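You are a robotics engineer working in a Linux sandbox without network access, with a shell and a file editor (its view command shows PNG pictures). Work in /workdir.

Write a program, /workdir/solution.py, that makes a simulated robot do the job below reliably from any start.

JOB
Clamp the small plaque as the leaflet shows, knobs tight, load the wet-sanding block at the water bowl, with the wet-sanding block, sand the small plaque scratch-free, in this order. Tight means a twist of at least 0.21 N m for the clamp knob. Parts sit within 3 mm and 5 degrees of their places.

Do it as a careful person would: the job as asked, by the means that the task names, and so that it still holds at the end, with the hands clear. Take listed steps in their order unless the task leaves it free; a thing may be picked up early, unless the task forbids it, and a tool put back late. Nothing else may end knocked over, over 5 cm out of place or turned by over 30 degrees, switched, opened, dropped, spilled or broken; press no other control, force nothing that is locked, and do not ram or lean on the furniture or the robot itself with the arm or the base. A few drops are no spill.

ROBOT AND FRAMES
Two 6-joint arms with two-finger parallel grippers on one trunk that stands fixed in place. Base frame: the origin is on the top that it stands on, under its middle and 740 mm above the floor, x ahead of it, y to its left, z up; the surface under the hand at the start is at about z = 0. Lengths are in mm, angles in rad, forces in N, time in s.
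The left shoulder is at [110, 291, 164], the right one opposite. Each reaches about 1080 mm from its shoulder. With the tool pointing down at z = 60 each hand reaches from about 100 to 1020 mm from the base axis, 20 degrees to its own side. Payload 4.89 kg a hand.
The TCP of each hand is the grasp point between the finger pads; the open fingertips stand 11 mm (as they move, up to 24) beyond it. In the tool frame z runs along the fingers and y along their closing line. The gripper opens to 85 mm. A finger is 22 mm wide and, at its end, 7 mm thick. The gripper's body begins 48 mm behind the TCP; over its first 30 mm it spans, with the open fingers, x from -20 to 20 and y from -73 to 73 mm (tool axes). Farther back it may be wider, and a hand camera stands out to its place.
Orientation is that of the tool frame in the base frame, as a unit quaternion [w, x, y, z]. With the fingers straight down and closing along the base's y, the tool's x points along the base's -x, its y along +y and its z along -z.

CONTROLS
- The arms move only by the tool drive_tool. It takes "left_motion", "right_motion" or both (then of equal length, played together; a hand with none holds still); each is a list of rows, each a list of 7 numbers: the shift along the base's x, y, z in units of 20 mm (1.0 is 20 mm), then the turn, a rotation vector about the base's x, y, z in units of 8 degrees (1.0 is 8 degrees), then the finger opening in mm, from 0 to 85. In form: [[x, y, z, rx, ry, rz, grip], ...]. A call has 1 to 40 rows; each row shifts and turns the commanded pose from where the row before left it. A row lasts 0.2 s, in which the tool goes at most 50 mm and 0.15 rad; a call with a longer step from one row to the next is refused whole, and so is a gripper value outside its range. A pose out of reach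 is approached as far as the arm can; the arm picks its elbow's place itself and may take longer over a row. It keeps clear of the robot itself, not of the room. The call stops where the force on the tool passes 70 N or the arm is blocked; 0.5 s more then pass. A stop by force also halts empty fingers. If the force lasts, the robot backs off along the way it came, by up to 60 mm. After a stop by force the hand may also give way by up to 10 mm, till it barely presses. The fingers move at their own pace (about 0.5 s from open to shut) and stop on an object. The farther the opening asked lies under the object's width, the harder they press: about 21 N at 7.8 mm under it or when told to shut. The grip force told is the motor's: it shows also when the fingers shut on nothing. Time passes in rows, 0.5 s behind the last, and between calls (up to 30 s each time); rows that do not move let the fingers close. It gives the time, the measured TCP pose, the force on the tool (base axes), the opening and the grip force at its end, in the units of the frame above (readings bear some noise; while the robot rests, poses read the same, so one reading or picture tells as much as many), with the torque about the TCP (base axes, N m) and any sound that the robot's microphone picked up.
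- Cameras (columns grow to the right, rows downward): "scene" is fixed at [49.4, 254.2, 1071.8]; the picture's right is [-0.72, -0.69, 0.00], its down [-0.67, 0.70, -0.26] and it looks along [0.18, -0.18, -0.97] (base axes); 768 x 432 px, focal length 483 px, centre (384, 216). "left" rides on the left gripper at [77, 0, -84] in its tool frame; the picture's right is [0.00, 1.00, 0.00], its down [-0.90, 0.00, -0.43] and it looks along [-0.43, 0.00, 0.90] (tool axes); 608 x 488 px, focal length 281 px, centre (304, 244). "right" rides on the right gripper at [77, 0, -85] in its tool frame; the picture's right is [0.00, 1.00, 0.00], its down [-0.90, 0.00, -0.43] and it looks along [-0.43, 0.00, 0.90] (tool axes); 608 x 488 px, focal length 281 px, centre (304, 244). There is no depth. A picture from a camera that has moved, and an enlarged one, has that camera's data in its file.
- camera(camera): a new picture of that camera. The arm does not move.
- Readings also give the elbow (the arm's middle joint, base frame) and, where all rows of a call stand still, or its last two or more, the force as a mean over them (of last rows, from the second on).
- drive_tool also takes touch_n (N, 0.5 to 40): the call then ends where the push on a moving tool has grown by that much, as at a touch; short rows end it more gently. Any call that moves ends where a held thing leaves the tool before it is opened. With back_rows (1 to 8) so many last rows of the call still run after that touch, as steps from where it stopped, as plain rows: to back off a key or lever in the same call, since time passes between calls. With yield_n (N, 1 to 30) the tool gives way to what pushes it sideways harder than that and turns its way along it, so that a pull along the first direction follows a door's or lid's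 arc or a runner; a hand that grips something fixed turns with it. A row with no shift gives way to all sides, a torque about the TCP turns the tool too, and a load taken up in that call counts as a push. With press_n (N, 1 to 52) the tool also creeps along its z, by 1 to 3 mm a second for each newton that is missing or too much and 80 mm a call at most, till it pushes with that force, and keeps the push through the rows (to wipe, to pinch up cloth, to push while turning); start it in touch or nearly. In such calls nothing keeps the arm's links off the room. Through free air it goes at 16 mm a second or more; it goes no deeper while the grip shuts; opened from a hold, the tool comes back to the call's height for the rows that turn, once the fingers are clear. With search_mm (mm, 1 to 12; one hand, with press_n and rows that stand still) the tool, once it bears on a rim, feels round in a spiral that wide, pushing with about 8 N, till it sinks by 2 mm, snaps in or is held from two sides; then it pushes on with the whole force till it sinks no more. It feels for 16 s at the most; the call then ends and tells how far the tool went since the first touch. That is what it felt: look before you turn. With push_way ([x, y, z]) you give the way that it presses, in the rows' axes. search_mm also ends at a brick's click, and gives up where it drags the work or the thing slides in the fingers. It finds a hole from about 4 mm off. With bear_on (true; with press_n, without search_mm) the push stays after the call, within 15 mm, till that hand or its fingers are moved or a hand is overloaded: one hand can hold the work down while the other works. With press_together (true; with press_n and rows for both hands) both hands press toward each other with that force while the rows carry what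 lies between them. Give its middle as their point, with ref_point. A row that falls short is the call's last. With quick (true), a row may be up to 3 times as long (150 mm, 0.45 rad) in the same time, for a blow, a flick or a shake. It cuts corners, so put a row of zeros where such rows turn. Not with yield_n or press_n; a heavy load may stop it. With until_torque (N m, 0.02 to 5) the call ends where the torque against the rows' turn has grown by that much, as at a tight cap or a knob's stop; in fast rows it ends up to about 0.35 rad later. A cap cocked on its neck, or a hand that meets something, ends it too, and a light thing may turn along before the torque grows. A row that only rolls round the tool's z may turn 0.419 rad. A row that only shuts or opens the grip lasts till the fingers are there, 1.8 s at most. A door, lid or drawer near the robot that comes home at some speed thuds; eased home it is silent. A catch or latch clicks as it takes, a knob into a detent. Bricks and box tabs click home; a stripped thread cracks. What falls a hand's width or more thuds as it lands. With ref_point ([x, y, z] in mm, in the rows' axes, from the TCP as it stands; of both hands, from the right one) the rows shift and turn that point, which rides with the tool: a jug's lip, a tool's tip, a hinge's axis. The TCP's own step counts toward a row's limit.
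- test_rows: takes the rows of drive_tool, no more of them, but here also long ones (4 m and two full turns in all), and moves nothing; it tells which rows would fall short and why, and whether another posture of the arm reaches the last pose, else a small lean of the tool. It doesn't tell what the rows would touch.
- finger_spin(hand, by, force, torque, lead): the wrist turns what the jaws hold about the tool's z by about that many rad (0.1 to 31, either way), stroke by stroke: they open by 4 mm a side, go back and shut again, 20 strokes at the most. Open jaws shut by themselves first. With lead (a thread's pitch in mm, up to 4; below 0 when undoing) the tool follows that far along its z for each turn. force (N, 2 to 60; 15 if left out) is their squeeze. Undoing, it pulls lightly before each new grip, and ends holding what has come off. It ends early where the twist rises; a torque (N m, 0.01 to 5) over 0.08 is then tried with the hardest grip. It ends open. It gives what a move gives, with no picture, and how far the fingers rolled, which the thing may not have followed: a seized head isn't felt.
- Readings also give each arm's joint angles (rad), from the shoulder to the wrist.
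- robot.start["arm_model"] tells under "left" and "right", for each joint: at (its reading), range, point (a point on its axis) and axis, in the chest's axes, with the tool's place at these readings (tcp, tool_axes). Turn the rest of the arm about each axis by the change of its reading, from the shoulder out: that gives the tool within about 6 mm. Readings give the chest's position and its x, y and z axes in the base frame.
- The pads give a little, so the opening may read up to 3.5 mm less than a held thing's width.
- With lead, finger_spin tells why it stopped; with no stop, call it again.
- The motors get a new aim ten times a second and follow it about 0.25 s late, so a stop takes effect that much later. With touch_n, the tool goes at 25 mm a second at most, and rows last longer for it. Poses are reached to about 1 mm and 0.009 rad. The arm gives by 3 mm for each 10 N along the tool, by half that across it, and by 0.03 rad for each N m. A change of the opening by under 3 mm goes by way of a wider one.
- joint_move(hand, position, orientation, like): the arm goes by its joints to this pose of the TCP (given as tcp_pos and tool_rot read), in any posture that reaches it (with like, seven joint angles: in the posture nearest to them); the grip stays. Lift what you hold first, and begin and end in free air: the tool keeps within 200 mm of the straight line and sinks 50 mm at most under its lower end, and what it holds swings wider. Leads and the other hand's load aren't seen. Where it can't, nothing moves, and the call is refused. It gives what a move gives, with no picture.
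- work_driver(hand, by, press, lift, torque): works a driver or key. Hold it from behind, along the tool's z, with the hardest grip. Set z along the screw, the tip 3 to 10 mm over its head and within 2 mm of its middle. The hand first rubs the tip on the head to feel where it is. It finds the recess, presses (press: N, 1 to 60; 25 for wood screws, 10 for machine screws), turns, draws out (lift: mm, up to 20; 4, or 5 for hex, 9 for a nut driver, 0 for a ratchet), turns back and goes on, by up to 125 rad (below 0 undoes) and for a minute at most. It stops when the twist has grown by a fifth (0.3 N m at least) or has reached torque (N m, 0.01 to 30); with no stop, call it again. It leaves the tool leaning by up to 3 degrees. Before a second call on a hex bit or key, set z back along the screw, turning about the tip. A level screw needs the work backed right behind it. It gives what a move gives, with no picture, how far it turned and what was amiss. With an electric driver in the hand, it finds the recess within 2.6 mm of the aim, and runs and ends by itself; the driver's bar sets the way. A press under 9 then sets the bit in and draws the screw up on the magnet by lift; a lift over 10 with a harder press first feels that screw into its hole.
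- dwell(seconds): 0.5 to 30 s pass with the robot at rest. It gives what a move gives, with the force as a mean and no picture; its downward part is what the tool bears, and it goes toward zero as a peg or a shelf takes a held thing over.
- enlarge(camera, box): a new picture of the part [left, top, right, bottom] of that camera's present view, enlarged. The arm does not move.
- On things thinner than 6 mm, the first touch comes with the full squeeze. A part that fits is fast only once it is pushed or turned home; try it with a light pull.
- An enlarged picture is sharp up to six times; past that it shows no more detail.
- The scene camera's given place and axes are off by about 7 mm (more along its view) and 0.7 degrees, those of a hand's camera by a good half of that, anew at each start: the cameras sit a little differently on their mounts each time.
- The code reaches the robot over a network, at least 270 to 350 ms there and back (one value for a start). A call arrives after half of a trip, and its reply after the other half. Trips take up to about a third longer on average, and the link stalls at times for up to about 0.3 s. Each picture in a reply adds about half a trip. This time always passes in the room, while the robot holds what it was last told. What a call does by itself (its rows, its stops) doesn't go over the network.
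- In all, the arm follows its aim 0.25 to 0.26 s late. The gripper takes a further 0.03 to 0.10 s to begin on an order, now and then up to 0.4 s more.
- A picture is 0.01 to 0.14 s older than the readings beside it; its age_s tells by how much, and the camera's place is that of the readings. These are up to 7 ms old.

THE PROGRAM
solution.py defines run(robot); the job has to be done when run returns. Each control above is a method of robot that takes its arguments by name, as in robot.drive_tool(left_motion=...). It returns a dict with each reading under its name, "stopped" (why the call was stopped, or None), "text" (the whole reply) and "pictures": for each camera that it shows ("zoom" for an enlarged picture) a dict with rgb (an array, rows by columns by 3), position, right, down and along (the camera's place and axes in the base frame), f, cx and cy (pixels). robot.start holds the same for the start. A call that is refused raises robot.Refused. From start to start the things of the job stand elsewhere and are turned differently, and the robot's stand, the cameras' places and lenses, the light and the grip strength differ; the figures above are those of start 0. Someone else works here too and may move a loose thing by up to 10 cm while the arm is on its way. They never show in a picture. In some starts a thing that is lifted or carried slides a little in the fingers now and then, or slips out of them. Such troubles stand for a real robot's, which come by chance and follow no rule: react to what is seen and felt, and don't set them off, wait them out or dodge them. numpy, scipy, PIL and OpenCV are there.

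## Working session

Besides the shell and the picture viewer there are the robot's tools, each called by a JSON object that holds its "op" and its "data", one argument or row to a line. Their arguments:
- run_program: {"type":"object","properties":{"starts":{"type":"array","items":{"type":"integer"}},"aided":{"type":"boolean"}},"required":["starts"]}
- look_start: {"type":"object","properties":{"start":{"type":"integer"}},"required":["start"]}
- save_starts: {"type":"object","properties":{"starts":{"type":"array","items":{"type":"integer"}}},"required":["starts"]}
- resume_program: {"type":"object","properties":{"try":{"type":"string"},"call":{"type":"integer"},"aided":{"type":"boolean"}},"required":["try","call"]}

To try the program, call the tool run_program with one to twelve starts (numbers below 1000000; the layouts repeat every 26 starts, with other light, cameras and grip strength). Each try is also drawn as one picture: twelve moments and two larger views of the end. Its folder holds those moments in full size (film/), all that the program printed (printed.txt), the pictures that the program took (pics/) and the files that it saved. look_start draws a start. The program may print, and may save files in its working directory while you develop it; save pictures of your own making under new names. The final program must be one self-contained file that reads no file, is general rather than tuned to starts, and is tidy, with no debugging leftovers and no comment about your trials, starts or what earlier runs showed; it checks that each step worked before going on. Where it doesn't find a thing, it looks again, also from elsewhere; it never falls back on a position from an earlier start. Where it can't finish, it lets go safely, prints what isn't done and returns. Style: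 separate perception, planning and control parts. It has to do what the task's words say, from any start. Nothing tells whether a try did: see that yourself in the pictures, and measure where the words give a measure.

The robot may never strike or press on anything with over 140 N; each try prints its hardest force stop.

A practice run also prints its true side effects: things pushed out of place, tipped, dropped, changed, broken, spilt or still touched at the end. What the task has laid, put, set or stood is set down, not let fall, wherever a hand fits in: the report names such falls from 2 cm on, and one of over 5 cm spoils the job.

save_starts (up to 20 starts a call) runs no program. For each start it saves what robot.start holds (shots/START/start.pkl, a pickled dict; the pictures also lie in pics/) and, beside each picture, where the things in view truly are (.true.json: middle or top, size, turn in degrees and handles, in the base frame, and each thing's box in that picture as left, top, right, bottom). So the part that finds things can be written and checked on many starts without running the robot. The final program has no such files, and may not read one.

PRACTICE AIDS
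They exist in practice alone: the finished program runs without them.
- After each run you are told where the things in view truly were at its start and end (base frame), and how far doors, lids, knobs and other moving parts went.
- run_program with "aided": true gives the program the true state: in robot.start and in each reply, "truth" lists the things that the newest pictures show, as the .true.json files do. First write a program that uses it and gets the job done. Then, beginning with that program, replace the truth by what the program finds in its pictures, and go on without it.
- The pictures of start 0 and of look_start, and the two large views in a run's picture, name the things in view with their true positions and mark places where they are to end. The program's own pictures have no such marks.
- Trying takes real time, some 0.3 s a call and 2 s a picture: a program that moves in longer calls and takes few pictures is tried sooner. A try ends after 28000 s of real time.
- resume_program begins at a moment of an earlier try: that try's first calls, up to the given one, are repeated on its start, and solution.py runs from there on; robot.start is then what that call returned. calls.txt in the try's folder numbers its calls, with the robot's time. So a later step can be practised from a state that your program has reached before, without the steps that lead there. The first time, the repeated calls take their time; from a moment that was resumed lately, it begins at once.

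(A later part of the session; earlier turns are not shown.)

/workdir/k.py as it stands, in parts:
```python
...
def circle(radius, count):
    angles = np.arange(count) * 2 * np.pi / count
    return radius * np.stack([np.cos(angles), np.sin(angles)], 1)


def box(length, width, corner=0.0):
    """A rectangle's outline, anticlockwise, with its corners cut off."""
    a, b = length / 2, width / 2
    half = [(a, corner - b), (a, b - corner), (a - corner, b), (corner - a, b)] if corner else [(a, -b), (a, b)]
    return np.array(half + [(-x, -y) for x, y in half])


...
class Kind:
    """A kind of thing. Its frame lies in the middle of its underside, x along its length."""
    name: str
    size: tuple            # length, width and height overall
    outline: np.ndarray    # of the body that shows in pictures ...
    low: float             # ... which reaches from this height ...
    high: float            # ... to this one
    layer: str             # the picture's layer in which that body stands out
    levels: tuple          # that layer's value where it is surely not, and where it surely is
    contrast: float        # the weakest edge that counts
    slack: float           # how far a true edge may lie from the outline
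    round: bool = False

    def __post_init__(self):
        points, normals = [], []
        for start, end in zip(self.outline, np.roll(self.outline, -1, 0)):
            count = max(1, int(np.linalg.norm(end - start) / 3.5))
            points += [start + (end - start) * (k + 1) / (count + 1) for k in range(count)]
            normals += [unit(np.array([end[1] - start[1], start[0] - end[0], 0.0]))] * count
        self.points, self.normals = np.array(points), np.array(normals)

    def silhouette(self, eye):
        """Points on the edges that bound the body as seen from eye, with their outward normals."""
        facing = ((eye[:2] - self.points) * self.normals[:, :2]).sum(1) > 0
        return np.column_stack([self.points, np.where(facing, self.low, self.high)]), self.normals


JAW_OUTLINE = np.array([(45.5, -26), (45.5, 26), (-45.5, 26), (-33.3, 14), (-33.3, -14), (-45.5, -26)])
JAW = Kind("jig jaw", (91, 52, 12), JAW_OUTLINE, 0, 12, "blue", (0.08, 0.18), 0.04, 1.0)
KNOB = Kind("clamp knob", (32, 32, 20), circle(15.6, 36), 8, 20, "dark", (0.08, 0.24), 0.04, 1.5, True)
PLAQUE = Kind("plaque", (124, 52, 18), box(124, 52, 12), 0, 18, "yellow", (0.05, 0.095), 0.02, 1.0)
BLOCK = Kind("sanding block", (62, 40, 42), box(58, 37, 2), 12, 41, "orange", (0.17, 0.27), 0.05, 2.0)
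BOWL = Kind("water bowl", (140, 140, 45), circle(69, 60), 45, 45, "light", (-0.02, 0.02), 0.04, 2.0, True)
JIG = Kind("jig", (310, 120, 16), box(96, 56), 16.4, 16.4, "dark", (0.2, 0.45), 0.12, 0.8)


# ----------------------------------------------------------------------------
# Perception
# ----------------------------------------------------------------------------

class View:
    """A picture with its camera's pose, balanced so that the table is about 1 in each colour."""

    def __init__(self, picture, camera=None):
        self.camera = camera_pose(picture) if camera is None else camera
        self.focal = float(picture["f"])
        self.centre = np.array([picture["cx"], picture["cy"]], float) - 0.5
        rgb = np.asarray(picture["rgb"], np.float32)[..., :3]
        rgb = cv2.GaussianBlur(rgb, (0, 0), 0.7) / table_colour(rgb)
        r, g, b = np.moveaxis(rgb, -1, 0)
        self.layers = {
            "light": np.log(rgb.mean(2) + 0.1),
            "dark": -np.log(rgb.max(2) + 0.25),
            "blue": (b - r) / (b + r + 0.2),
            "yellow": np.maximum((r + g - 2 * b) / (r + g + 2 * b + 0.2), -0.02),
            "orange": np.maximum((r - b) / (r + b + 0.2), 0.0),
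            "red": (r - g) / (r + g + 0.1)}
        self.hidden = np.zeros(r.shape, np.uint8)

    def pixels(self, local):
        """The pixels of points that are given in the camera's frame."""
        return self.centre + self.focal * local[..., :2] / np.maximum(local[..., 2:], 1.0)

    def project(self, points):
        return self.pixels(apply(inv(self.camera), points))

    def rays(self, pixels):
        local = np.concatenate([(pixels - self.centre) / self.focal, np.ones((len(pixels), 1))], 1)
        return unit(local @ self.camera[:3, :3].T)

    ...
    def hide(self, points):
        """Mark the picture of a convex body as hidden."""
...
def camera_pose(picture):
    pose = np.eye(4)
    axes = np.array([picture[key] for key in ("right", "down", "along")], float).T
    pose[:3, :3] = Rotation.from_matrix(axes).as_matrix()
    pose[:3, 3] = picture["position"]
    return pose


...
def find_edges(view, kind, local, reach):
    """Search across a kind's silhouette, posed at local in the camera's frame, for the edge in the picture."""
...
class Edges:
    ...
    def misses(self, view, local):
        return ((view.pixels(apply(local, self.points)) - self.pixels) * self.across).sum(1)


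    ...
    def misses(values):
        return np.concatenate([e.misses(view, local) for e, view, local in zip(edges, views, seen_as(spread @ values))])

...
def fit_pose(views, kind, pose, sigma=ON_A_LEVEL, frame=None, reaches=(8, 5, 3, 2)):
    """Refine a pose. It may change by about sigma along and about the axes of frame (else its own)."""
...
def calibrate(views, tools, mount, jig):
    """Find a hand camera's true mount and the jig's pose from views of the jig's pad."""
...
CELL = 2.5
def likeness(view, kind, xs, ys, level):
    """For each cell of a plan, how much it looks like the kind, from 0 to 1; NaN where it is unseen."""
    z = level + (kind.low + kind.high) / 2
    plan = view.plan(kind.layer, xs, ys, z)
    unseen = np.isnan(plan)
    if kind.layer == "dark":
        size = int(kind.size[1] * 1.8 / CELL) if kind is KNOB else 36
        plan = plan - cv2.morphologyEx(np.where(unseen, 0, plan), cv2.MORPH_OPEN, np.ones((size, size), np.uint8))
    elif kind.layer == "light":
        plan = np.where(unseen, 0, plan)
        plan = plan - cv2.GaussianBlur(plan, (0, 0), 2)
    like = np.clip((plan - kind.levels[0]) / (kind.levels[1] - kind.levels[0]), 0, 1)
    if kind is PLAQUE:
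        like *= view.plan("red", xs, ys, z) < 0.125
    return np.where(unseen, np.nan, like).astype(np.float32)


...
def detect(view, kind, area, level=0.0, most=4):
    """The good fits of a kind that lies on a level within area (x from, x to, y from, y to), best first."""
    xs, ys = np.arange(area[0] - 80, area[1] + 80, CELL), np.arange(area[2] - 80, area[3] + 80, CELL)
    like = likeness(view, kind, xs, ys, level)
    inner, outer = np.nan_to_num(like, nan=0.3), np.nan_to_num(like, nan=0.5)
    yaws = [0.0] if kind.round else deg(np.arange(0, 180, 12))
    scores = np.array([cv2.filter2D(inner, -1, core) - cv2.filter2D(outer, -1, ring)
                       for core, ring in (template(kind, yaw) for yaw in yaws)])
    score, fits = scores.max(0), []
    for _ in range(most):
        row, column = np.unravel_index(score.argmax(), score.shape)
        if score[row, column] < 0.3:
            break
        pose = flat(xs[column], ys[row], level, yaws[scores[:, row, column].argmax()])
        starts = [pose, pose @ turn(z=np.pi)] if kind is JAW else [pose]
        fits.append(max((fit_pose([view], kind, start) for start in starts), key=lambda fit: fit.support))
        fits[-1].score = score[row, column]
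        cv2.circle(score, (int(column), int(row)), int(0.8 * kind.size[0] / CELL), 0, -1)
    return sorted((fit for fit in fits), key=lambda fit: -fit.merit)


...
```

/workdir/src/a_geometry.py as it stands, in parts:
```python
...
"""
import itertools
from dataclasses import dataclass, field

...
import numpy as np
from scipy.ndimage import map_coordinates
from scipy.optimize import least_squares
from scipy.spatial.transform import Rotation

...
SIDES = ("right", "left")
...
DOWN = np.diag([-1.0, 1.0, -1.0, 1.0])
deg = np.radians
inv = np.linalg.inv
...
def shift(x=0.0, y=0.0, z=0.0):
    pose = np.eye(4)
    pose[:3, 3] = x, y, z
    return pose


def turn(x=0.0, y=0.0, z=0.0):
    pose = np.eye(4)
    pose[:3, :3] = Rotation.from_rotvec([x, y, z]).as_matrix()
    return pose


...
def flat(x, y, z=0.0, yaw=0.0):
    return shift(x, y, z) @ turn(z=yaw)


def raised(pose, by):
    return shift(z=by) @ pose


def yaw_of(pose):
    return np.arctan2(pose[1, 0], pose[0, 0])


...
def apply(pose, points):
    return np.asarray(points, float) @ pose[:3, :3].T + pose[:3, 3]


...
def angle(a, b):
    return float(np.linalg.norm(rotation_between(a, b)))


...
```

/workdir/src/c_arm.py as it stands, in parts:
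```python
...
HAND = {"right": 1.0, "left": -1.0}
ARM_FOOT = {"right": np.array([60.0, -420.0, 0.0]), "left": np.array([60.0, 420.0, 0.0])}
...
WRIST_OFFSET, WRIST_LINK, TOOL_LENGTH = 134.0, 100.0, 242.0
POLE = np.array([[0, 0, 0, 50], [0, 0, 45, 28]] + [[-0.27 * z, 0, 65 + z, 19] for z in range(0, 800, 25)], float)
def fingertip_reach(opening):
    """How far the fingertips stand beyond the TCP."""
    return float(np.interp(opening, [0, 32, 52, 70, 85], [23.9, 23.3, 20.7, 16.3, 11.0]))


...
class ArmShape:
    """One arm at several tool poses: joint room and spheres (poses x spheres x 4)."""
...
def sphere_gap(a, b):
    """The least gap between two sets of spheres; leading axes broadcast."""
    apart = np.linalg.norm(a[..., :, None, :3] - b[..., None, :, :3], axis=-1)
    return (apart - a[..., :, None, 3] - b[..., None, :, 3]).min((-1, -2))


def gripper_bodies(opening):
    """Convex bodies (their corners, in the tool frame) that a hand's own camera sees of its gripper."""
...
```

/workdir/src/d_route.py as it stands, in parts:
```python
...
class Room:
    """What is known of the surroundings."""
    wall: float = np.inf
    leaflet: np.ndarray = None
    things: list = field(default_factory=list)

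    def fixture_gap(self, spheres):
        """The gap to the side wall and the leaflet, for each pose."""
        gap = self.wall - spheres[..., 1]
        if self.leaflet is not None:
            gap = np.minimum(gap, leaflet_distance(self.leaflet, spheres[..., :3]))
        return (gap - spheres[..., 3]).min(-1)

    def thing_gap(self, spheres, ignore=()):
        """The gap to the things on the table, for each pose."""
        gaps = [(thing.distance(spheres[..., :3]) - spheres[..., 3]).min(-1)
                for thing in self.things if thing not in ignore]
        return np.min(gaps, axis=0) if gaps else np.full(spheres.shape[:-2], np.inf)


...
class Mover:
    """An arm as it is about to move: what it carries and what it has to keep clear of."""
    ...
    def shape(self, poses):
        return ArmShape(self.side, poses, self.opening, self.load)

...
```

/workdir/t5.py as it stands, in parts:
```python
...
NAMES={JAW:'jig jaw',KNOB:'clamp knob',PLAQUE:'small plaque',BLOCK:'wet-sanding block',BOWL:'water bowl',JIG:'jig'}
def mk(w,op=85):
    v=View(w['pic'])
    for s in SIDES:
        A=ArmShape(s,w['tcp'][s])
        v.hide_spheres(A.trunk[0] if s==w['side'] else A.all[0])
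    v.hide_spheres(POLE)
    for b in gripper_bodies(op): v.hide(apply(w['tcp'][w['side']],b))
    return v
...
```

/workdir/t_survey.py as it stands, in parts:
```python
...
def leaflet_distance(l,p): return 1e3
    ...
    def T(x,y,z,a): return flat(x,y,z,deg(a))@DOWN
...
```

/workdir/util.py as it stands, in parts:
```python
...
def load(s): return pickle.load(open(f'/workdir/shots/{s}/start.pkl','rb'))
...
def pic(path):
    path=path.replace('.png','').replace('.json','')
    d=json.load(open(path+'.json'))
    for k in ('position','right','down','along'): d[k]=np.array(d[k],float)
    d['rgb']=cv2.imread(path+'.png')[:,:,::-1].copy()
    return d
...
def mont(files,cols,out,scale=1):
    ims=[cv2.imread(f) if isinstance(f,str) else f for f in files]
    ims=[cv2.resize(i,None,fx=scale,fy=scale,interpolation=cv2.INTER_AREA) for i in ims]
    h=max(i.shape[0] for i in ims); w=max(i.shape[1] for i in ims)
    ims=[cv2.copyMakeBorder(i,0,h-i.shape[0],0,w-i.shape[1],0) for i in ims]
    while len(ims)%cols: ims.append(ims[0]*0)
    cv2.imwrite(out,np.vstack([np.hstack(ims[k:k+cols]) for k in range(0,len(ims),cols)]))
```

```bash
cd /workdir; python - <<'EOF'
s=open('src/b_percept.py').read()
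s=s.replace('''    if kind is PLAQUE:
        like *= view.plan("red", xs, ys, z) < 0.125
''','''    like *= view.plan("red", xs, ys, z) < kind.reddest
''')
s=s.replace('''        if score[row, column] < 0.3:
            break
        pose = flat(xs[column], ys[row], level, yaws[scores[:, row, column].argmax()])
        starts = [pose, pose @ turn(z=np.pi)] if kind is JAW else [pose]
        fits.append(max((fit_pose([view], kind, start) for start in starts), key=lambda fit: fit.support))
        fits[-1].score = score[row, column]
        cv2.circle(score, (int(column), int(row)), int(0.8 * kind.size[0] / CELL), 0, -1)
    return sorted((fit for fit in fits), key=lambda fit: -fit.merit)
''','''        if score[row, column] < kind.least_match:
            break
        pose = flat(xs[column], ys[row], level, yaws[scores[:, row, column].argmax()])
        fits.append(fit_lying(view, kind, pose))
        cv2.circle(score, (int(column), int(row)), int(0.8 * kind.size[1] / CELL), 0, -1)
    return sorted((fit for fit in fits if fit.good), key=lambda fit: -fit.merit)


def fit_lying(view, kind, pose):
    """The best fit near a rough pose on a level; a jaw may point either way."""
    starts = [pose, pose @ turn(z=np.pi)] if kind is JAW else [pose]
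    return max((fit_pose([view], kind, start, reaches=reaches) for start in starts
                for reaches in ((8, 5, 3, 2), (3, 3, 2))), key=lambda fit: fit.support)


def find_wall(view):
    """The y at which the light table ends at the dark side wall, or None."""
    ys = view.camera[1, 3] + np.arange(-30, 400, 2.0)
    plan = view.plan("light", np.arange(0, 720, 6.0), ys, 0.0)
    steps = [row[np.isfinite(row)] for row in plan[:-12] - plan[12:]]
    score = np.convolve([np.percentile(row, 30) if len(row) > 25 else 0.0 for row in steps], np.ones(9) / 9, "same")
    return float(ys[score.argmax() + 6]) if score.max() > 0.2 else None


def raised_points(one, two):
    """Points in space that two views both show, found by matching their features."""
    (spots_one, marks_one), (spots_two, marks_two) = one.features, two.features
    if min(len(spots_one), len(spots_two)) < 10:
        return np.zeros((0, 3))
    matches = [a for a, b in cv2.BFMatcher().knnMatch(marks_one, marks_two, k=2) if a.distance < 0.8 * b.distance]
    first = one.rays(spots_one[[match.queryIdx for match in matches]])
    second = two.rays(spots_two[[match.trainIdx for match in matches]])
    base = two.camera[:3, 3] - one.camera[:3, 3]
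    cosine = np.minimum((first * second).sum(1), 0.9999)
    depth_one = (first @ base - cosine * (second @ base)) / (1 - cosine ** 2)
    depth_two = (cosine * (first @ base) - second @ base) / (1 - cosine ** 2)
    a, b = one.camera[:3, 3] + first * depth_one[:, None], two.camera[:3, 3] + second * depth_two[:, None]
    sound = (np.linalg.norm(a - b, axis=1) < 8) & (np.minimum(depth_one, depth_two) > 0) & (cosine < 0.99)
    return ((a + b) / 2)[sound & (a[:, 2] > 20)]


def find_leaflet(views):
    """The standing leaflet, from the points of its print, or None."""
    points = np.concatenate([raised_points(*pair) for pair in itertools.combinations(views, 2)])
    points = points[(points[:, 2] < Leaflet.HEIGHT) & (points[:, 0] > 300)]
    inliers, pose = points[:0], None
    for yaw in deg(np.arange(-30, 31)):
        local = apply(turn(z=-yaw), points)
        feet = local[:, 0] - local[:, 2] * np.tan(Leaflet.LEAN)
        alike = (np.abs(feet - feet[:, None]) < 6) & (np.abs(local[:, 1] - local[:, 1, None]) < 330)
        if alike.size and alike.sum(1).max() > len(inliers):
            chosen = alike[alike.sum(1).argmax()]
            inliers, pose = local[chosen], turn(z=yaw) @ shift(np.median(feet[chosen]))
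    if len(inliers) < 15:
        return None
    low, high = np.sort(inliers[:, 1])[[1, -2]]
    return Leaflet(pose @ shift(y=(low + high) / 2), max(0.0, Leaflet.WIDTH - (high - low)) / 2)


def bare_table(views, pose, half):
    """Whether a square round a pose looked like bare table in the views."""
    steps = np.arange(-half, half + 1, 8.0)
    bare = np.zeros((len(steps),) * 2, bool)
    for view in views:
        blue, red, light = (view.plan(layer, steps, steps, 0.0, pose) for layer in ("blue", "red", "light"))
        bare |= (np.abs(blue) < 0.07) & (np.abs(red) < 0.06) & (light > -0.6)
    return bare.mean() > 0.97


def haze_share(views, pose):
    """The share of the plaque's top that no view shows as clear amber; scratched resin looks pale."""
    xs, ys = np.arange(-58, 59, 2.0), np.arange(-22, 23, 2.0)
    top = np.abs(xs) + np.abs(ys[:, None]) < 70
    amber = np.max([np.nan_to_num(view.plan("yellow", xs, ys, PLAQUE.high, pose)) for view in views], axis=0)
    return float((amber[top] < 0.2).mean())
''')
s=s.replace('''    def pixels(self, local):''','''    @functools.cached_property
    def features(self):
        grey = np.clip(150 * np.exp(self.layers["light"]), 0, 255).astype(np.uint8)
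        spots, marks = cv2.SIFT_create(contrastThreshold=0.015).detectAndCompute(grey, 1 - self.hidden)
        return np.array([spot.pt for spot in spots]).reshape(-1, 2), marks

    def pixels(self, local):''')
open('src/b_percept.py','w').write(s)
s=open('src/a_geometry.py').read()
s=s.replace("import itertools","import functools\nimport itertools").replace("from scipy.ndimage import map_coordinates\nfrom scipy.optimize import least_squares\n","")
open('src/a_geometry.py','w').write(s)
s=open('src/a2_things.py').read()
s=s[:s.index('JAW_OUTLINE =')]
s=s.replace('''    contrast: float        # the weakest edge that counts
    slack: float           # how far a true edge may lie from the outline
    round: bool = False
''','''    contrast: float        # the weakest edge that counts
    slack: float           # how far a true edge may lie from the outline
    least_match: float     # the poorest template match that is worth a closer look
    reddest: float = 1.0   # what is redder than this is something else
    round: bool = False
''')
s+='''JAW_OUTLINE = np.array([(45.5, -26), (45.5, 26), (-45.5, 26), (-33.3, 14), (-33.3, -14), (-45.5, -26)])
JAW = Kind("jig jaw", (91, 52, 12), JAW_OUTLINE, 0, 12, "blue", (0.08, 0.18), 0.04, 1.0, 0.5)
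KNOB = Kind("clamp knob", (32, 32, 20), circle(15.6, 36), 8, 20, "dark", (0.08, 0.24), 0.04, 1.5, 0.55, 0.07, True)
PLAQUE = Kind("plaque", (124, 52, 18), box(124, 52, 12), 0, 18, "yellow", (0.05, 0.095), 0.02, 1.0, 0.45, 0.125)
BLOCK = Kind("sanding block", (62, 40, 42), box(58, 37, 2), 12, 41, "orange", (0.17, 0.27), 0.05, 2.0, 0.6)
BOWL = Kind("water bowl", (141, 141, 45), circle(70.5, 60), 45, 45, "light", (-0.02, 0.02), 0.04, 2.5, 0.35, 0.1, True)
JIG = Kind("jig", (310, 120, 16), box(96, 56), 16.4, 16.4, "dark", (0.2, 0.45), 0.12, 0.8, 0.8, 0.1)

JAW_HOLE = 27.5      # of the stud's hole, along a jaw
STUD_AT = 124.0      # of the studs, along the jig
STUD_TOP = 46.0
THREAD_PITCH = 1.25
BOWL_FLOOR = 5.0


@dataclass(eq=False)
class Thing:
    kind: Kind
    pose: np.ndarray
    loose: bool = True

    def distance(self, points):
        size = np.array(self.kind.size, float)
        local = np.abs(apply(inv(self.pose @ shift(z=size[2] / 2)), points))
        if self.kind.round:
            local = np.stack([np.hypot(local[..., 0], local[..., 1]), 0 * local[..., 0], local[..., 2]], -1)
        beyond = local - size / 2
        return np.linalg.norm(np.maximum(beyond, 0), axis=-1) + np.minimum(beyond.max(-1), 0)


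@dataclass
class Leaflet:
    """The leaflet's stand: a wedge whose frame lies in the middle of its front foot, x to the back."""
    pose: np.ndarray
    doubt: float    # how much farther it may reach to each side
    WIDTH, DEPTH, HEIGHT, LEAN = 420.0, 193.0, 265.0, deg(30)

    def distance(self, points):
        x, y, z = np.moveaxis(apply(inv(self.pose), points), -1, 0)
        return np.max([z * np.sin(self.LEAN) - x * np.cos(self.LEAN), x - self.DEPTH, z - self.HEIGHT,
                       np.abs(y) - self.WIDTH / 2 - self.doubt], axis=0)

    def corners(self):
        section = [(4, 0), (self.HEIGHT * np.tan(self.LEAN), self.HEIGHT), (self.DEPTH, 0)]
        return apply(self.pose, [(x, y, z) for x, z in section for y in (-self.WIDTH / 2, self.WIDTH / 2)])
'''
open('src/a2_things.py','w').write(s)
s=open('src/d_route.py').read()
s=s.replace('''    wall: float = np.inf
    leaflet: np.ndarray = None
''','''    wall: float
    leaflet: Leaflet
''').replace('''        gap = self.wall - spheres[..., 1]
        if self.leaflet is not None:
            gap = np.minimum(gap, leaflet_distance(self.leaflet, spheres[..., :3]))
''','''        gap = np.minimum(self.wall - spheres[..., 1], self.leaflet.distance(spheres[..., :3]))
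''')
open('src/d_route.py','w').write(s)
EOF
cat > src/e_plan.py <<'EOF'


CARRY_HEIGHT = 72.0    # of a carried thing's underside: over the studs, the bowl and all else on the table
LOOK_HEIGHT = 90.0     # of the hand over its grasp while it looks
OPENING = {JAW: 68.0, KNOB: 52.0, PLAQUE: 70.0, BLOCK: 58.0}
GRIP_WIDTH = {JAW: 52.0, KNOB: 31.0, PLAQUE: 52.0, BLOCK: 38.0}
FINGERTIP_HEIGHT = {JAW: 1.8, KNOB: 7.7, PLAQUE: 4.0, BLOCK: 17.0}
LEANS = {JAW: (0, 12, 22), KNOB: (0,), PLAQUE: (0, 12, 24), BLOCK: (0, 12, 24, 34)}


def other_side(side):
    return SIDES[1 - SIDES.index(side)]


def column(side):
    """The spheres of an arm that stay where they are, however it moves."""
    return ArmShape(side, flat(*ARM_FOOT[side][:2] + [400, 0], 300) @ DOWN).trunk[0, :5]


def load_spheres(kind, hold):
    """Spheres in the tool frame that cover a held thing."""
    length, width, height = kind.size
    radius = min(height, width) / 2
    centres = [(x, y, height / 2) for x in np.linspace(-1, 1, 5) * (length / 2 - radius)
               for y in (radius - width / 2, width / 2 - radius)]
    return np.column_stack([apply(hold, centres), np.full(len(centres), radius)])


def grasps(kind, anywhere):
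    """Tool poses in a thing's frame, with their costs. A jaw that is to go on its stud is held at that hole."""
    places = (JAW_HOLE,) if kind is JAW and not anywhere else (0.0, 18.0, -18.0) if kind in (JAW, PLAQUE) else (0.0,)
    yaws = range(0, 360, 30 if kind.round else 180)
    leans = {sign * lean for lean in (LEANS[BLOCK] if kind.round and anywhere else LEANS[kind]) for sign in (1, -1)}
    for place, yaw, lean in itertools.product(places, yaws, sorted(leans)):
        height = FINGERTIP_HEIGHT[kind] + 11 * abs(np.sin(deg(lean)))
        tips = flat(place, 0, height, deg(yaw)) @ turn(y=deg(lean)) @ DOWN
        yield tips @ shift(z=-fingertip_reach(GRIP_WIDTH[kind])), (lean / 24) ** 2 + (abs(place) == 18)


def carried(pose):
    """A pose lifted to where things are carried."""
    return raised(pose, max(CARRY_HEIGHT - pose[2, 3], 40.0))


def strain(margins):
    """The cost of a set of poses from their margins: it grows as room gets scarce."""
    least = margins.min(0)
    return np.inf if least.min() < 0 else float((2 * np.clip(1 - least / [40, 20, 15, 30, 30, 8], 0, None) ** 2).sum())


@dataclass
class Plan:
    """How one arm takes a thing and where it goes with it."""
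    side: str
    grasp: np.ndarray
    stops: list    # the thing's pose at each stage
    poses: list    # the tool's poses on the way
    cost: float


def transfer_plans(room, thing, stages, anywhere=False):
    """The ways to take a thing through stages, the best first.

    A stage is a list of choices; a choice is a list of the thing's poses, the main one first.
    """
    plans = []
    for side, (grasp, cost) in itertools.product(SIDES, grasps(thing.kind, anywhere)):
        empty = Mover(side, room, OPENING[thing.kind], None, column(other_side(side)), (thing,))
        poses = [raised(thing.pose @ grasp, by) for by in (0, LOOK_HEIGHT / 2, LOOK_HEIGHT)]
        cost += strain(empty.margins(poses)) + 0.3 * (side == "left")
        loaded = replace(empty, opening=GRIP_WIDTH[thing.kind], load=load_spheres(thing.kind, inv(grasp)),
                         ignore=[t for t in room.things if t is thing or not t.loose or t.kind is BOWL])
        stops = []
        for stage in stages:
            if not np.isfinite(cost):
                break
            ways = [[pose @ grasp for pose in (*choice, carried(choice[0]))] for choice in stage]
            margins = loaded.margins(ways).reshape(len(ways), len(ways[0]), -1)
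            costs = [strain(spare) + 0.1 * angle(way[0], poses[-1]) for spare, way in zip(margins, ways)]
            best = int(np.argmin(costs))
            cost += costs[best]
            stops.append(stage[best][0])
            poses += ways[best]
        if np.isfinite(cost):
            plans.append(Plan(side, grasp, stops, poses, cost))
    return sorted(plans, key=lambda plan: plan.cost)


def free_spots(room, views, thing, near):
    """Places on the bare table with room for a thing and the fingers, the nearest to near first."""
    half = thing.kind.size[0] / 2 + 12
    places = np.array([(x, y, 10.0) for x in range(120, 560, 20) for y in range(-340, int(room.wall), 20)])
    discs = np.column_stack([places, np.full(len(places), max(half + 8, 55))])[:, None]
    clear = np.min([room.thing_gap(discs, (thing,)), room.fixture_gap(discs),
                    sphere_gap(discs, np.concatenate([POLE, *map(column, SIDES)]))], axis=0) > 0
    for x, y, _ in sorted(places[clear], key=lambda place: np.hypot(*(place - near)[:2])):
        if bare_table(views, flat(x, y), 0.8 * half):
            yield [flat(x, y, 0, deg(yaw)) for yaw in range(0, 360, 45)]


def relay_plans(room, views, thing, stages):
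    """The ways to set a thing down somewhere else from where it can be taken through stages."""
    between = (thing.pose[:3, 3] + stages[0][0][0][:3, 3]) / 2
    plans = []
    for spots in itertools.islice(free_spots(room, views, thing, between), 0, 160, 2):
        for spot in spots[:1] if thing.kind.round else spots:
            moved = Thing(thing.kind, spot)
            later = replace(room, things=[moved if t is thing else t for t in room.things])
            first = transfer_plans(room, thing, [[[spot]]], anywhere=True)[:1]
            second = first and transfer_plans(later, moved, stages)[:1]
            if second:
                plans.append(replace(first[0], cost=first[0].cost + second[0].cost))
        if len(plans) >= 12:
            break
    return sorted(plans, key=lambda plan: plan.cost)


@functools.cache
def resting_poses(side):
    foot, poses = ARM_FOOT[side], []
    for azimuth, ahead, height in itertools.product(range(-45, 106, 15), (70, 130, 200, 300, 400), (340, 440, 560, 680)):
        heading = -HAND[side] * deg(azimuth)
        poses.append(flat(*foot[:2], height, heading) @ shift(ahead, HAND[side] * WRIST_OFFSET) @ DOWN)
    return np.array(poses)


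def parking_poses(idle, now, spheres):
    """Poses in which an idle arm keeps out of the spheres, the best first. It may be where it is now."""
    poses = np.concatenate([[now], resting_poses(idle.side)])
    own = idle.margins(poses)[:, [0, 1, 2, 4]].min(1)
    body = idle.shape(poses).all[:, 5:]
    gap = np.array([sphere_gap(each, spheres) if spare >= 0 else -np.inf for each, spare in zip(body, own)])
    way = np.linalg.norm(poses[:, :3, 3] - now[:3, 3], axis=1)
    merit = np.minimum(gap, 60) + np.minimum(own, 20) - 0.02 * way - 0.02 * poses[:, 2, 3] + 8 * (way == 0)
    return [poses[k] for k in np.argsort(-merit) if gap[k] > 15]


def jaw_seats(jig, end):
    return [[jig @ turn(z=end) @ shift(STUD_AT - JAW_HOLE, 0, JIG.size[2])]]


def knob_seats(jig, end):
    """Each choice holds the turns that the hand makes while it spins the knob."""
    seat = jig @ turn(z=end) @ shift(STUD_AT, 0, JIG.size[2] + JAW.size[2])
    return [[seat @ turn(z=deg(yaw + more)) for more in (0, -50, 50)] for yaw in range(0, 360, 30)]


def plaque_seats(jig):
    return [[jig @ flat(0, 0, JIG.high, yaw)] for yaw in (0, np.pi)]


def dips(bowl):
    return [[flat(*bowl[:2, 3], BOWL_FLOOR, deg(yaw))] for yaw in range(0, 360, 20)]


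def sanding_poses(jig):
    """The block in the middle of the plaque and at the corners of its strokes, lengthwise or crosswise."""
    top = jig @ shift(z=JIG.high + PLAQUE.high)
    corners = [(0, 0), (STROKE, SIDESTEP), (STROKE, -SIDESTEP), (-STROKE, SIDESTEP), (-STROKE, -SIDESTEP)]
    return [[top @ flat(x, y, 0, deg(yaw)) for x, y in corners] for yaw in range(0, 360, 90)]


STROKE, SIDESTEP = 47.0, 9.0
EOF
sed -i 's/from dataclasses import dataclass, field/from dataclasses import dataclass, field, replace/' src/a_geometry.py
cat src/a_geometry.py src/a2_things.py src/b_percept.py src/c_arm.py src/d_route.py src/e_plan.py > k.py
cat > t7.py <<'EOF'
from t5 import *
for f in sorted(glob.glob('runs/016_*/views.pkl')):
    V=pickle.load(open(f,'rb')); T={(t['name'],*t['centre']):t for w in V for t in w['truth']}.values()
    vs=[mk(w) for w in V]; wall=find_wall(vs[1]); t0=time.time()
    Lf=find_leaflet([v for v,w in zip(vs,V) if w['tag'] in('start','L0','R0','R1')]); t1=time.time()-t0
    L=[t for t in T if 'leaflet' in t['name']]
    cnt=collections.Counter()
    for v,w in zip(vs,V):
        v.hide(Lf.corners()); v.hide([(x,wall+15,z) for x in(-300,900) for z in(0,250)])
        for kind in NAMES:
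            for fit in detect(v,kind,(60,520,-280,wall-60)):
                c=[t for t in T if t['name']==NAMES[kind] and np.hypot(*(fit.pose[:2,3]-t['centre'][:2]))<15]
                ok=bool(c) or (kind is JIG and 180<fit.pose[0,3]<320)
                if ok and fit.merit>.8: cnt[(kind.name,tuple(c[0]['centre']) if c else 0)]+=1
                if not ok: print('  FP',w['tag'],kind.name,fit.pose[:2,3].round(),np.round([fit.seen,fit.support],2))
    print(f[9:16],wall,'leaf',(apply(Lf.pose,[96,0,0])[:2]-L[0]['centre'][:2]).round() if L else '',round(Lf.doubt),round(t1,1),[(k[0][-4:],c) for k,c in sorted(cnt.items(),key=lambda a:a[0][0])])
EOF
python t7.py
```

```text
  FP R2 clamp knob [ 353. -265.] [1.   0.78]
  FP R3 clamp knob [ 355. -220.] [1.   0.81]
  FP R3 clamp knob [ 355. -279.] [1.   0.72]
start0/ 553.5 leaf [-2. -3.] 7 1.9 [('knob', 5), ('knob', 5), ('jig', 7), (' jaw', 5), (' jaw', 3), ('aque', 3), ('lock', 8), ('bowl', 3)]
  FP start clamp knob [ 356. -270.] [1.   0.75]
  FP start clamp knob [ 355. -216.] [1.   0.75]
  FP R1 clamp knob [ 355. -220.] [1.   0.81]
  FP R3 clamp knob [ 347. -276.] [1.   0.75]
start1/ 552.8 leaf [3. 6.] 9 1.3 [('knob', 7), ('knob', 6), ('jig', 4), (' jaw', 5), (' jaw', 5), ('aque', 3), ('lock', 7), ('bowl', 3)]
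  FP R0 jig jaw [168. 295.] [0.83 0.76]
start11 855.5 leaf [ 2. -1.] 12 0.8 [('knob', 7), ('knob', 6), ('jig', 5), (' jaw', 5), (' jaw', 1), ('aque', 3), ('lock', 5), ('bowl', 1)]
  FP R3 clamp knob [ 300. -276.] [1.   0.78]
  FP R4 clamp knob [ 61. -21.] [0.61 0.77]
start12 555.4 leaf [-5.  1.] 13 0.6 [('knob', 9), ('knob', 7), ('jig', 7), (' jaw', 6), (' jaw', 3), ('aque', 5), ('lock', 9), ('bowl', 3)]
  FP start clamp knob [349. -68.] [1.   0.72]
  FP start clamp knob [513. 112.] [1. 1.]
  FP R0 clamp knob [349. -26.] [1.   0.75]
  FP R1 clamp knob [353. -30.] [1.   0.81]
start13 753.6 leaf [-4.  2.] 14 0.7 [('knob', 7), ('knob', 5), ('jig', 5), (' jaw', 5), (' jaw', 2), ('aque', 4), ('lock', 4), ('bowl', 2)]
start15 555.7 leaf [-1.  3.] 8 0.8 [('knob', 6), ('knob', 6), ('jig', 8), (' jaw', 3), (' jaw', 2), ('lock', 9), ('bowl', 4)]
  FP R0 clamp knob [ 346. -225.] [1.   0.72]
  FP R1 clamp knob [ 363. -272.] [1.   0.72]
  FP R2 clamp knob [ 353. -267.] [1.   0.81]
  FP R3 clamp knob [ 353. -222.] [1.   0.78]
start17 558.1 leaf [-6.  1.] 15 0.7 [('knob', 9), ('knob', 8), ('jig', 8), (' jaw', 4), (' jaw', 3), ('aque', 7), ('lock', 7), ('bowl', 4)]
  FP start clamp knob [ 351. -264.] [1.   0.78]
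  FP R0 clamp knob [ 346. -215.] [1.   0.72]
  FP R1 clamp knob [ 352. -226.] [1.   0.72]
  FP R3 clamp knob [ 345. -222.] [1.   0.75]
  FP R3 clamp knob [ 345. -281.] [1.   0.72]
start2/ 556.4 leaf [-4.  4.] 16 0.7 [('knob', 8), ('knob', 5), ('jig', 7), (' jaw', 5), (' jaw', 2), ('aque', 1), ('lock', 9), ('bowl', 5)]
  FP R3 clamp knob [346.  31.] [1.   0.75]
start24 858.0 leaf  15 0.5 [('knob', 7), ('knob', 7), ('jig', 6), (' jaw', 5), (' jaw', 2), ('aque', 2), ('lock', 5), ('bowl', 1)]
  FP L1 clamp knob [323. -88.] [0.56 1.  ]
  FP R0 clamp knob [ 351. -223.] [1.   0.75]
  FP R1 clamp knob [ 367. -272.] [1.   0.75]
  FP R2 clamp knob [ 347. -260.] [1.   0.72]
  FP R3 clamp knob [ 348. -270.] [1.   0.75]
start4/ 552.0 leaf [ 3. -2.] 14 0.7 [('knob', 6), ('knob', 6), ('jig', 4), (' jaw', 7), (' jaw', 2), ('aque', 2), ('lock', 7), ('bowl', 4)]
  FP start clamp knob [349. -65.] [1.   0.75]
  FP start clamp knob [251. 470.] [1.   0.81]
  FP start clamp knob [ 42. 521.] [0.67 0.92]
  FP R1 clamp knob [367. -69.] [1.   0.72]
  FP R2 clamp knob [349. -62.] [1.   0.78]
  FP R3 clamp knob [349. -77.] [1.   0.72]
  FP R3 clamp knob [349. -21.] [1.   0.72]
start7/ 756.0 leaf [-4. -2.] 12 0.7 [('knob', 5), ('knob', 5), ('jig', 6), (' jaw', 4), (' jaw', 3), ('aque', 3), ('lock', 5), ('bowl', 3)]
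  FP R0 clamp knob [ 349. -176.] [1.   0.75]
  FP R2 clamp knob [ 349. -211.] [1.   0.78]
  FP R3 clamp knob [ 350. -164.] [1.   0.72]
  FP R3 clamp knob [ 350. -224.] [1.   0.72]
  FP R4 clamp knob [287. 441.] [1.   0.72]
start8/ 607.8 leaf [-2. -3.] 12 0.6 [('knob', 6), ('knob', 3), ('jig', 7), (' jaw', 7), (' jaw', 8), ('aque', 3), ('lock', 7), ('bowl', 3)]
```

```bash
cd /workdir; cat > t8.py <<'EOF'
from t5 import *
def crop(v,pic,kind,pose,S=300):
    loc=inv(v.camera)@pose; c=v.pixels(apply(loc,[0,0,9])); h=v.focal/loc[2,3]*kind.size[0]*.65
    M=np.array([[S/2/h,0,S/2-c[0]*S/2/h],[0,S/2/h,S/2-c[1]*S/2/h]])
    a=cv2.warpAffine(pic['rgb'][:,:,::-1].copy(),M,(S,S),flags=cv2.INTER_CUBIC)
    l=v.layers[kind.layer]; l=cv2.warpAffine(l,M,(S,S)); lo,hi=np.percentile(l,[1,99.5]); b=cv2.cvtColor(np.clip((l-lo)/(hi-lo)*255,0,255).astype('uint8'),cv2.COLOR_GRAY2BGR)
    e=find_edges(v,kind,loc,2); m=np.abs(e.misses(v,loc))<e.tolerance
    for p in v.pixels(apply(loc,kind.silhouette(inv(loc)[:3,3])[0])): cv2.circle(b,tuple((M@[*p,1]).round().astype(int).tolist()),1,(255,200,0),-1)
    for p,k in zip(e.pixels,m): cv2.circle(b,tuple((M@[*p,1]).round().astype(int).tolist()),1,(0,255,0) if k else (0,0,255),-1)
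    return [a,b]
if __name__=='__main__':
  ims=[]
  for f in sorted(glob.glob('runs/016_*/views.pkl')):
    V=pickle.load(open(f,'rb')); T=[t for w in V for t in w['truth'] if 'plaque' in t['name']][0]; n=0
    for w in V:
        v=mk(w); fit=fit_lying(v,PLAQUE,flat(*T['centre'][:2],0,deg(T['yaw'])))
        if fit.seen>.8 and fit.support<.7 and n<1: ims+=crop(v,w['pic'],PLAQUE,fit.pose); n+=1
  ims=ims[:16]
  for p in pickle.load(open('runs/008_start0/views.pkl','rb')):
    v=View(p)
    if np.hypot(*(p['tcp'][:2]-[282,331]))<40:
        fit=fit_lying(v,PLAQUE,flat(282,331,0,deg(44))); print(fit.pose[:2,3],np.degrees(yaw_of(fit.pose)),fit.seen,fit.support); ims+=crop(v,p,PLAQUE,fit.pose)
  mont(ims[:24],6,'v/a.png')
EOF
python t8.py
```

```text
(no output)
```

View /workdir/v/a.png

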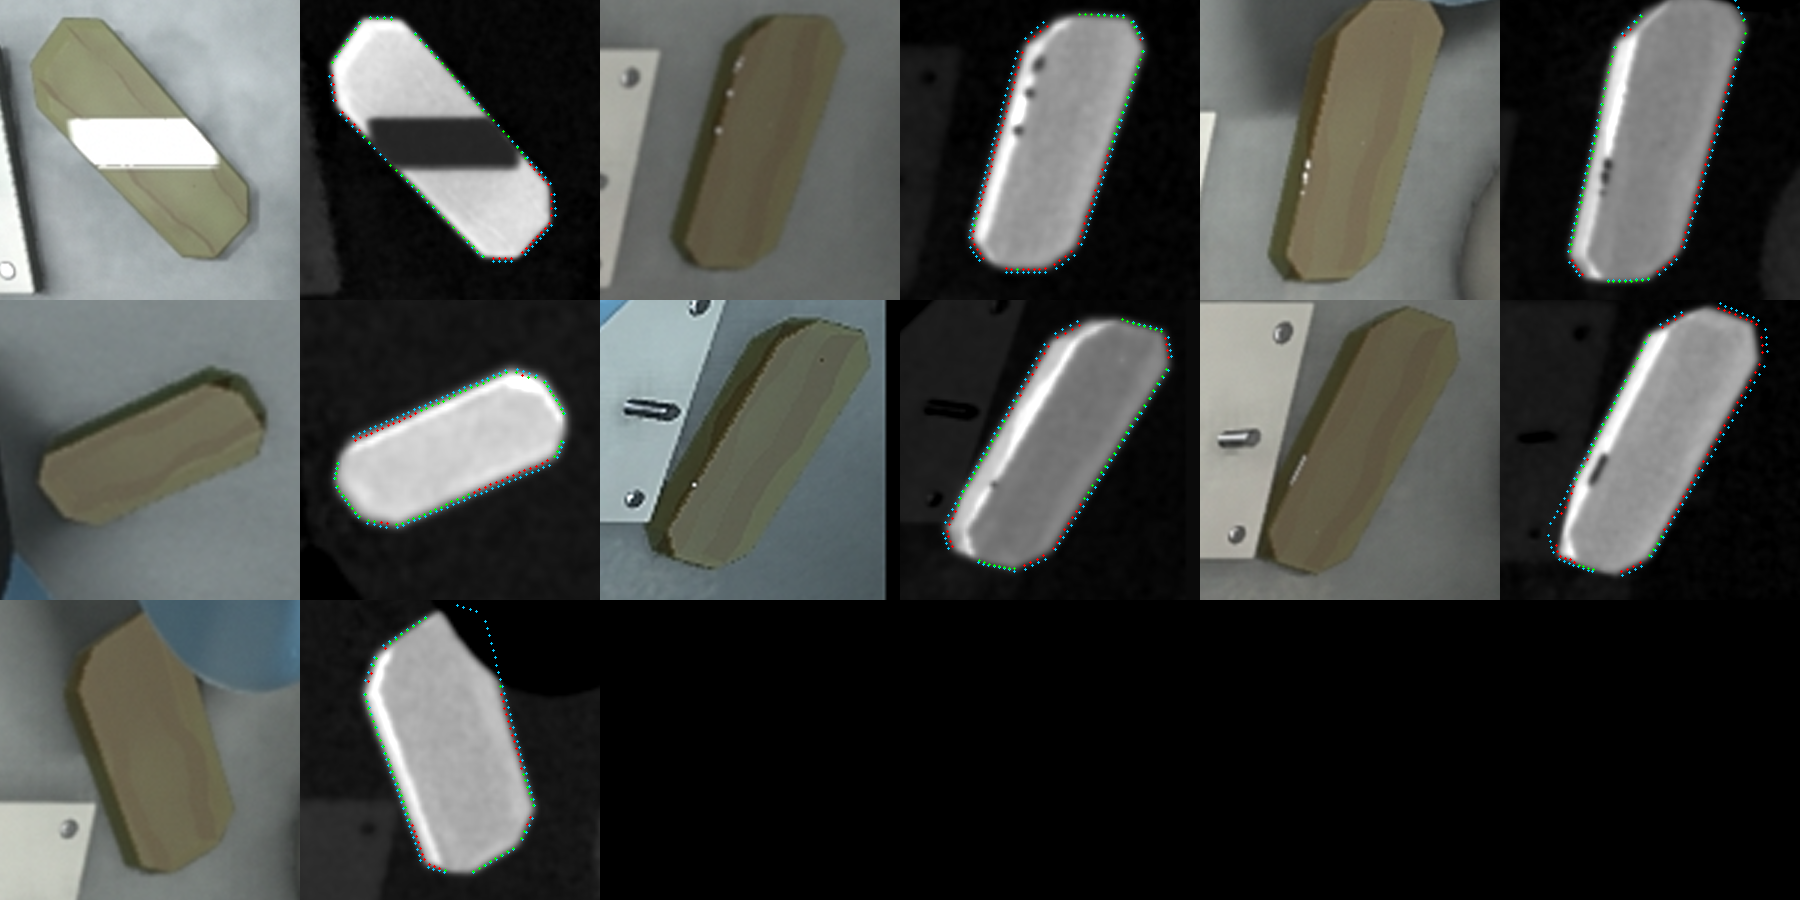

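```bash
cd /workdir; cat > t9.py <<'EOF'
from t8 import *
from util import load
from scipy.optimize import least_squares
V=pickle.load(open('runs/008_start0/views.pkl','rb'))
def tool(p):
    T=np.eye(4); T[:3,:3]=p['R']; T[:3,3]=p['tcp']; return T
def view(p,mount,op=85):
    v=View(p,tool(p)@mount)
    for b in gripper_bodies(op): v.hide(apply(tool(p),b))
    return v
m0=inv(tool(V[0]))@camera_pose(V[0])
mount,fit=calibrate([view(p,m0) for p in V[:8]],[tool(p) for p in V[:8]],m0,flat(293,103,0,deg(91)))
print(fit.pose[:2,3],np.degrees(yaw_of(fit.pose)),fit.seen,fit.support,mount[:3,3])
for sub in ([0,1,2,3],[4,5,6,7],[0,2,5,7]):
    m,f=calibrate([view(V[k],m0) for k in sub],[tool(V[k]) for k in sub],m0,flat(293,103,0,deg(91))); print(sub,f.pose[:2,3],m[:3,3],Rotation.from_matrix((inv(mount)@m)[:3,:3]).as_rotvec()*1e3)
print([tuple(p['tcp'].round()) for p in V[::2]])
def shape(kind,pose,make,x0):
    vs=[view(p,mount) for p in V if np.hypot(*(p['tcp'][:2]-pose[:2,3]))<120]
    x=np.array([0,0,0,*x0],float)
    from dataclasses import replace
    def P(x): return pose@flat(x[0],x[1],0,x[2])
    for reach in (4,3,2,2):
        k=make(x[3:]); E=[]
        for v in vs:
            loc=inv(v.camera)@P(x); e=find_edges(v,k,loc,reach); pts=k.silhouette(inv(loc)[:3,3])[0]
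            E.append((e,[np.argmin(np.linalg.norm(pts-q,axis=1)) for q in e.points]))
        N=len(k.points)
        def res(y):
            k=make(y[3:]); out=[]
            for v,(e,idx) in zip(vs,E):
                loc=inv(v.camera)@P(y); pts=k.silhouette(inv(loc)[:3,3])[0][idx]
                out.append(((v.pixels(apply(loc,pts))-e.pixels)*e.across).sum(1)*loc[2,3]/v.focal)
            return np.concatenate(out+[(y[3:]-x0)*.1,[y[2]]])
        r=least_squares(res,x,loss='cauchy',f_scale=.3); x=r.x
    print(kind.name,len(vs),P(x)[:2,3],np.degrees(yaw_of(P(x))).round(1),x[3:],np.median(np.abs(r.fun)))
    k=make(x[3:])
    print('   single',[tuple((fit_lying(v,k,P(x)).pose[:2,3]-P(x)[:2,3]).round(1).tolist()) for v in vs])
    return [im for v,p in zip(vs[:3],[p for p in V if np.hypot(*(p['tcp'][:2]-pose[:2,3]))<120]) for im in crop(v,p,k,P(x))]
def var(kind,outline,low,high):
    k=replace(kind,low=low,high=high)
    # same sampling, moved
    pts=[]
    for a,b,c,d in zip(kind.outline,np.roll(kind.outline,-1,0),outline,np.roll(outline,-1,0)):
        n=max(1,int(np.linalg.norm(b-a)/3.5)); pts+=[c+(d-c)*(i+1)/(n+1) for i in range(n)]
    k.points=np.array(pts); return k
ims=shape(PLAQUE,flat(282,331,0,deg(44)),lambda x:var(PLAQUE,box(x[0],x[1],x[2]),x[3],x[4]),[124,52,12,0,18])
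ims+=shape(JAW,flat(185,-153,0,deg(68)),lambda x:var(JAW,np.array([(x[0],-x[1]),(x[0],x[1]),(-x[0],x[1]),(-x[2],x[3]),(-x[2],-x[3]),(-x[0],-x[1])]),x[4],x[5]),[45.5,26,33.3,14,0,12])
ims+=shape(KNOB,flat(378,-134),lambda x:var(KNOB,circle(x[0],36),x[1],x[2]),[15.6,8,20])
ims+=shape(BLOCK,flat(406,215,0,deg(159)),lambda x:var(BLOCK,box(x[0],x[1],2),x[2],x[3]),[58,37,12,41])
mont(ims,6,'v/a.png')
EOF
python t9.py
```

```text
[295.18 105.05] 89.73763180726107 1.0 1.0 [ 76.85  -0.23 -84.99]
[0, 1, 2, 3] [294.82 105.21] [ 76.91  -0.89 -85.12] [ 1.11  3.98 -6.52]
[4, 5, 6, 7] [295.17 104.86] [ 77.05   1.06 -84.67] [-2.08 -6.52  1.64]
[0, 2, 5, 7] [295.25 105.  ] [ 77.19  -0.68 -84.7 ] [-2.42  2.15 -4.75]
[(np.float64(265.0), np.float64(90.0), np.float64(136.0)), (np.float64(280.0), np.float64(76.0), np.float64(132.0)), (np.float64(280.0), np.float64(106.0), np.float64(130.0)), (np.float64(286.0), np.float64(124.0), np.float64(107.0)), (np.float64(291.0), np.float64(-13.0), np.float64(100.0)), (np.float64(289.0), np.float64(-13.0), np.float64(99.0)), (np.float64(291.0), np.float64(-17.0), np.float64(98.0)), (np.float64(189.0), np.float64(-154.0), np.float64(74.0)), (np.float64(194.0), np.float64(-127.0), np.float64(72.0)), (np.float64(175.0), np.float64(-144.0), np.float64(74.0)), (np.float64(285.0), np.float64(-118.0), np.float64(81.0)), (np.float64(290.0), np.float64(-95.0), np.float64(72.0)), (np.float64(269.0), np.float64(-109.0), np.float64(79.0)), (np.float64(402.0), np.float64(216.0), np.float64(108.0)), (np.float64(403.0), np.float64(210.0), np.float64(109.0)), (np.float64(405.0), np.float64(220.0), np.float64(108.0)), (np.float64(368.0), np.float64(230.0), np.float64(98.0)), (np.float64(199.0), np.float64(-50.0), np.float64(50.0)), (np.float64(200.0), np.float64(-52.0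), np.float64(50.0)), (np.float64(200.0), np.float64(-50.0), np.float64(50.0))]
plaque 0 [282. 331.] 44.0 [124.  52.  12.   0.  18.] 0.0
   single []
jig jaw 16 [ 184.37 -152.88] 67.9 [45.83 25.98 33.69 13.55  1.71 12.59] 0.16601752600901792
   single [(0.1, -0.5), (-0.1, -0.3), (0.1, 0.2), (0.2, 0.3), (0.3, 0.2), (0.1, 0.1), (-0.2, 0.3), (-0.0, 0.0), (-0.4, 0.6), (-0.0, 0.0), (-0.3, -0.5), (-0.3, -1.0), (-0.4, 0.2), (-0.2, -0.7), (-0.4, -0.4), (-0.5, -0.9)]
clamp knob 6 [ 378.   -134.35] -0.0 [15.83  6.94 20.3 ] 0.2678475670837811
   single [(-0.2, 0.1), (0.0, 0.0), (0.1, -0.0), (0.0, 0.0), (-0.4, -0.0), (0.0, 0.0)]
sanding block 8 [405.44 215.53] 158.5 [59.28 37.2  13.06 40.93] 0.11985323774526693
   single [(0.2, -0.2), (-0.2, -0.3), (-0.1, 0.2), (-0.1, 0.1), (0.2, 0.0), (0.1, -0.1), (-0.1, 0.0), (-0.3, 0.2)]/workdir/t8.py:6: RuntimeWarning: invalid value encountered in divide
  l=v.layers[kind.layer]; l=cv2.warpAffine(l,M,(S,S)); lo,hi=np.percentile(l,[1,99.5]); b=cv2.cvtColor(np.clip((l-lo)/(hi-lo)*255,0,255).astype('uint8'),cv2.COLOR_GRAY2BGR)
/workdir/t8.py:6: RuntimeWarning: invalid value encountered in cast
  l=v.layers[kind.layer]; l=cv2.warpAffine(l,M,(S,S)); lo,hi=np.percentile(l,[1,99.5]); b=cv2.cvtColor(np.clip((l-lo)/(hi-lo)*255,0,255).astype('uint8'),cv2.COLOR_GRAY2BGR)
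```

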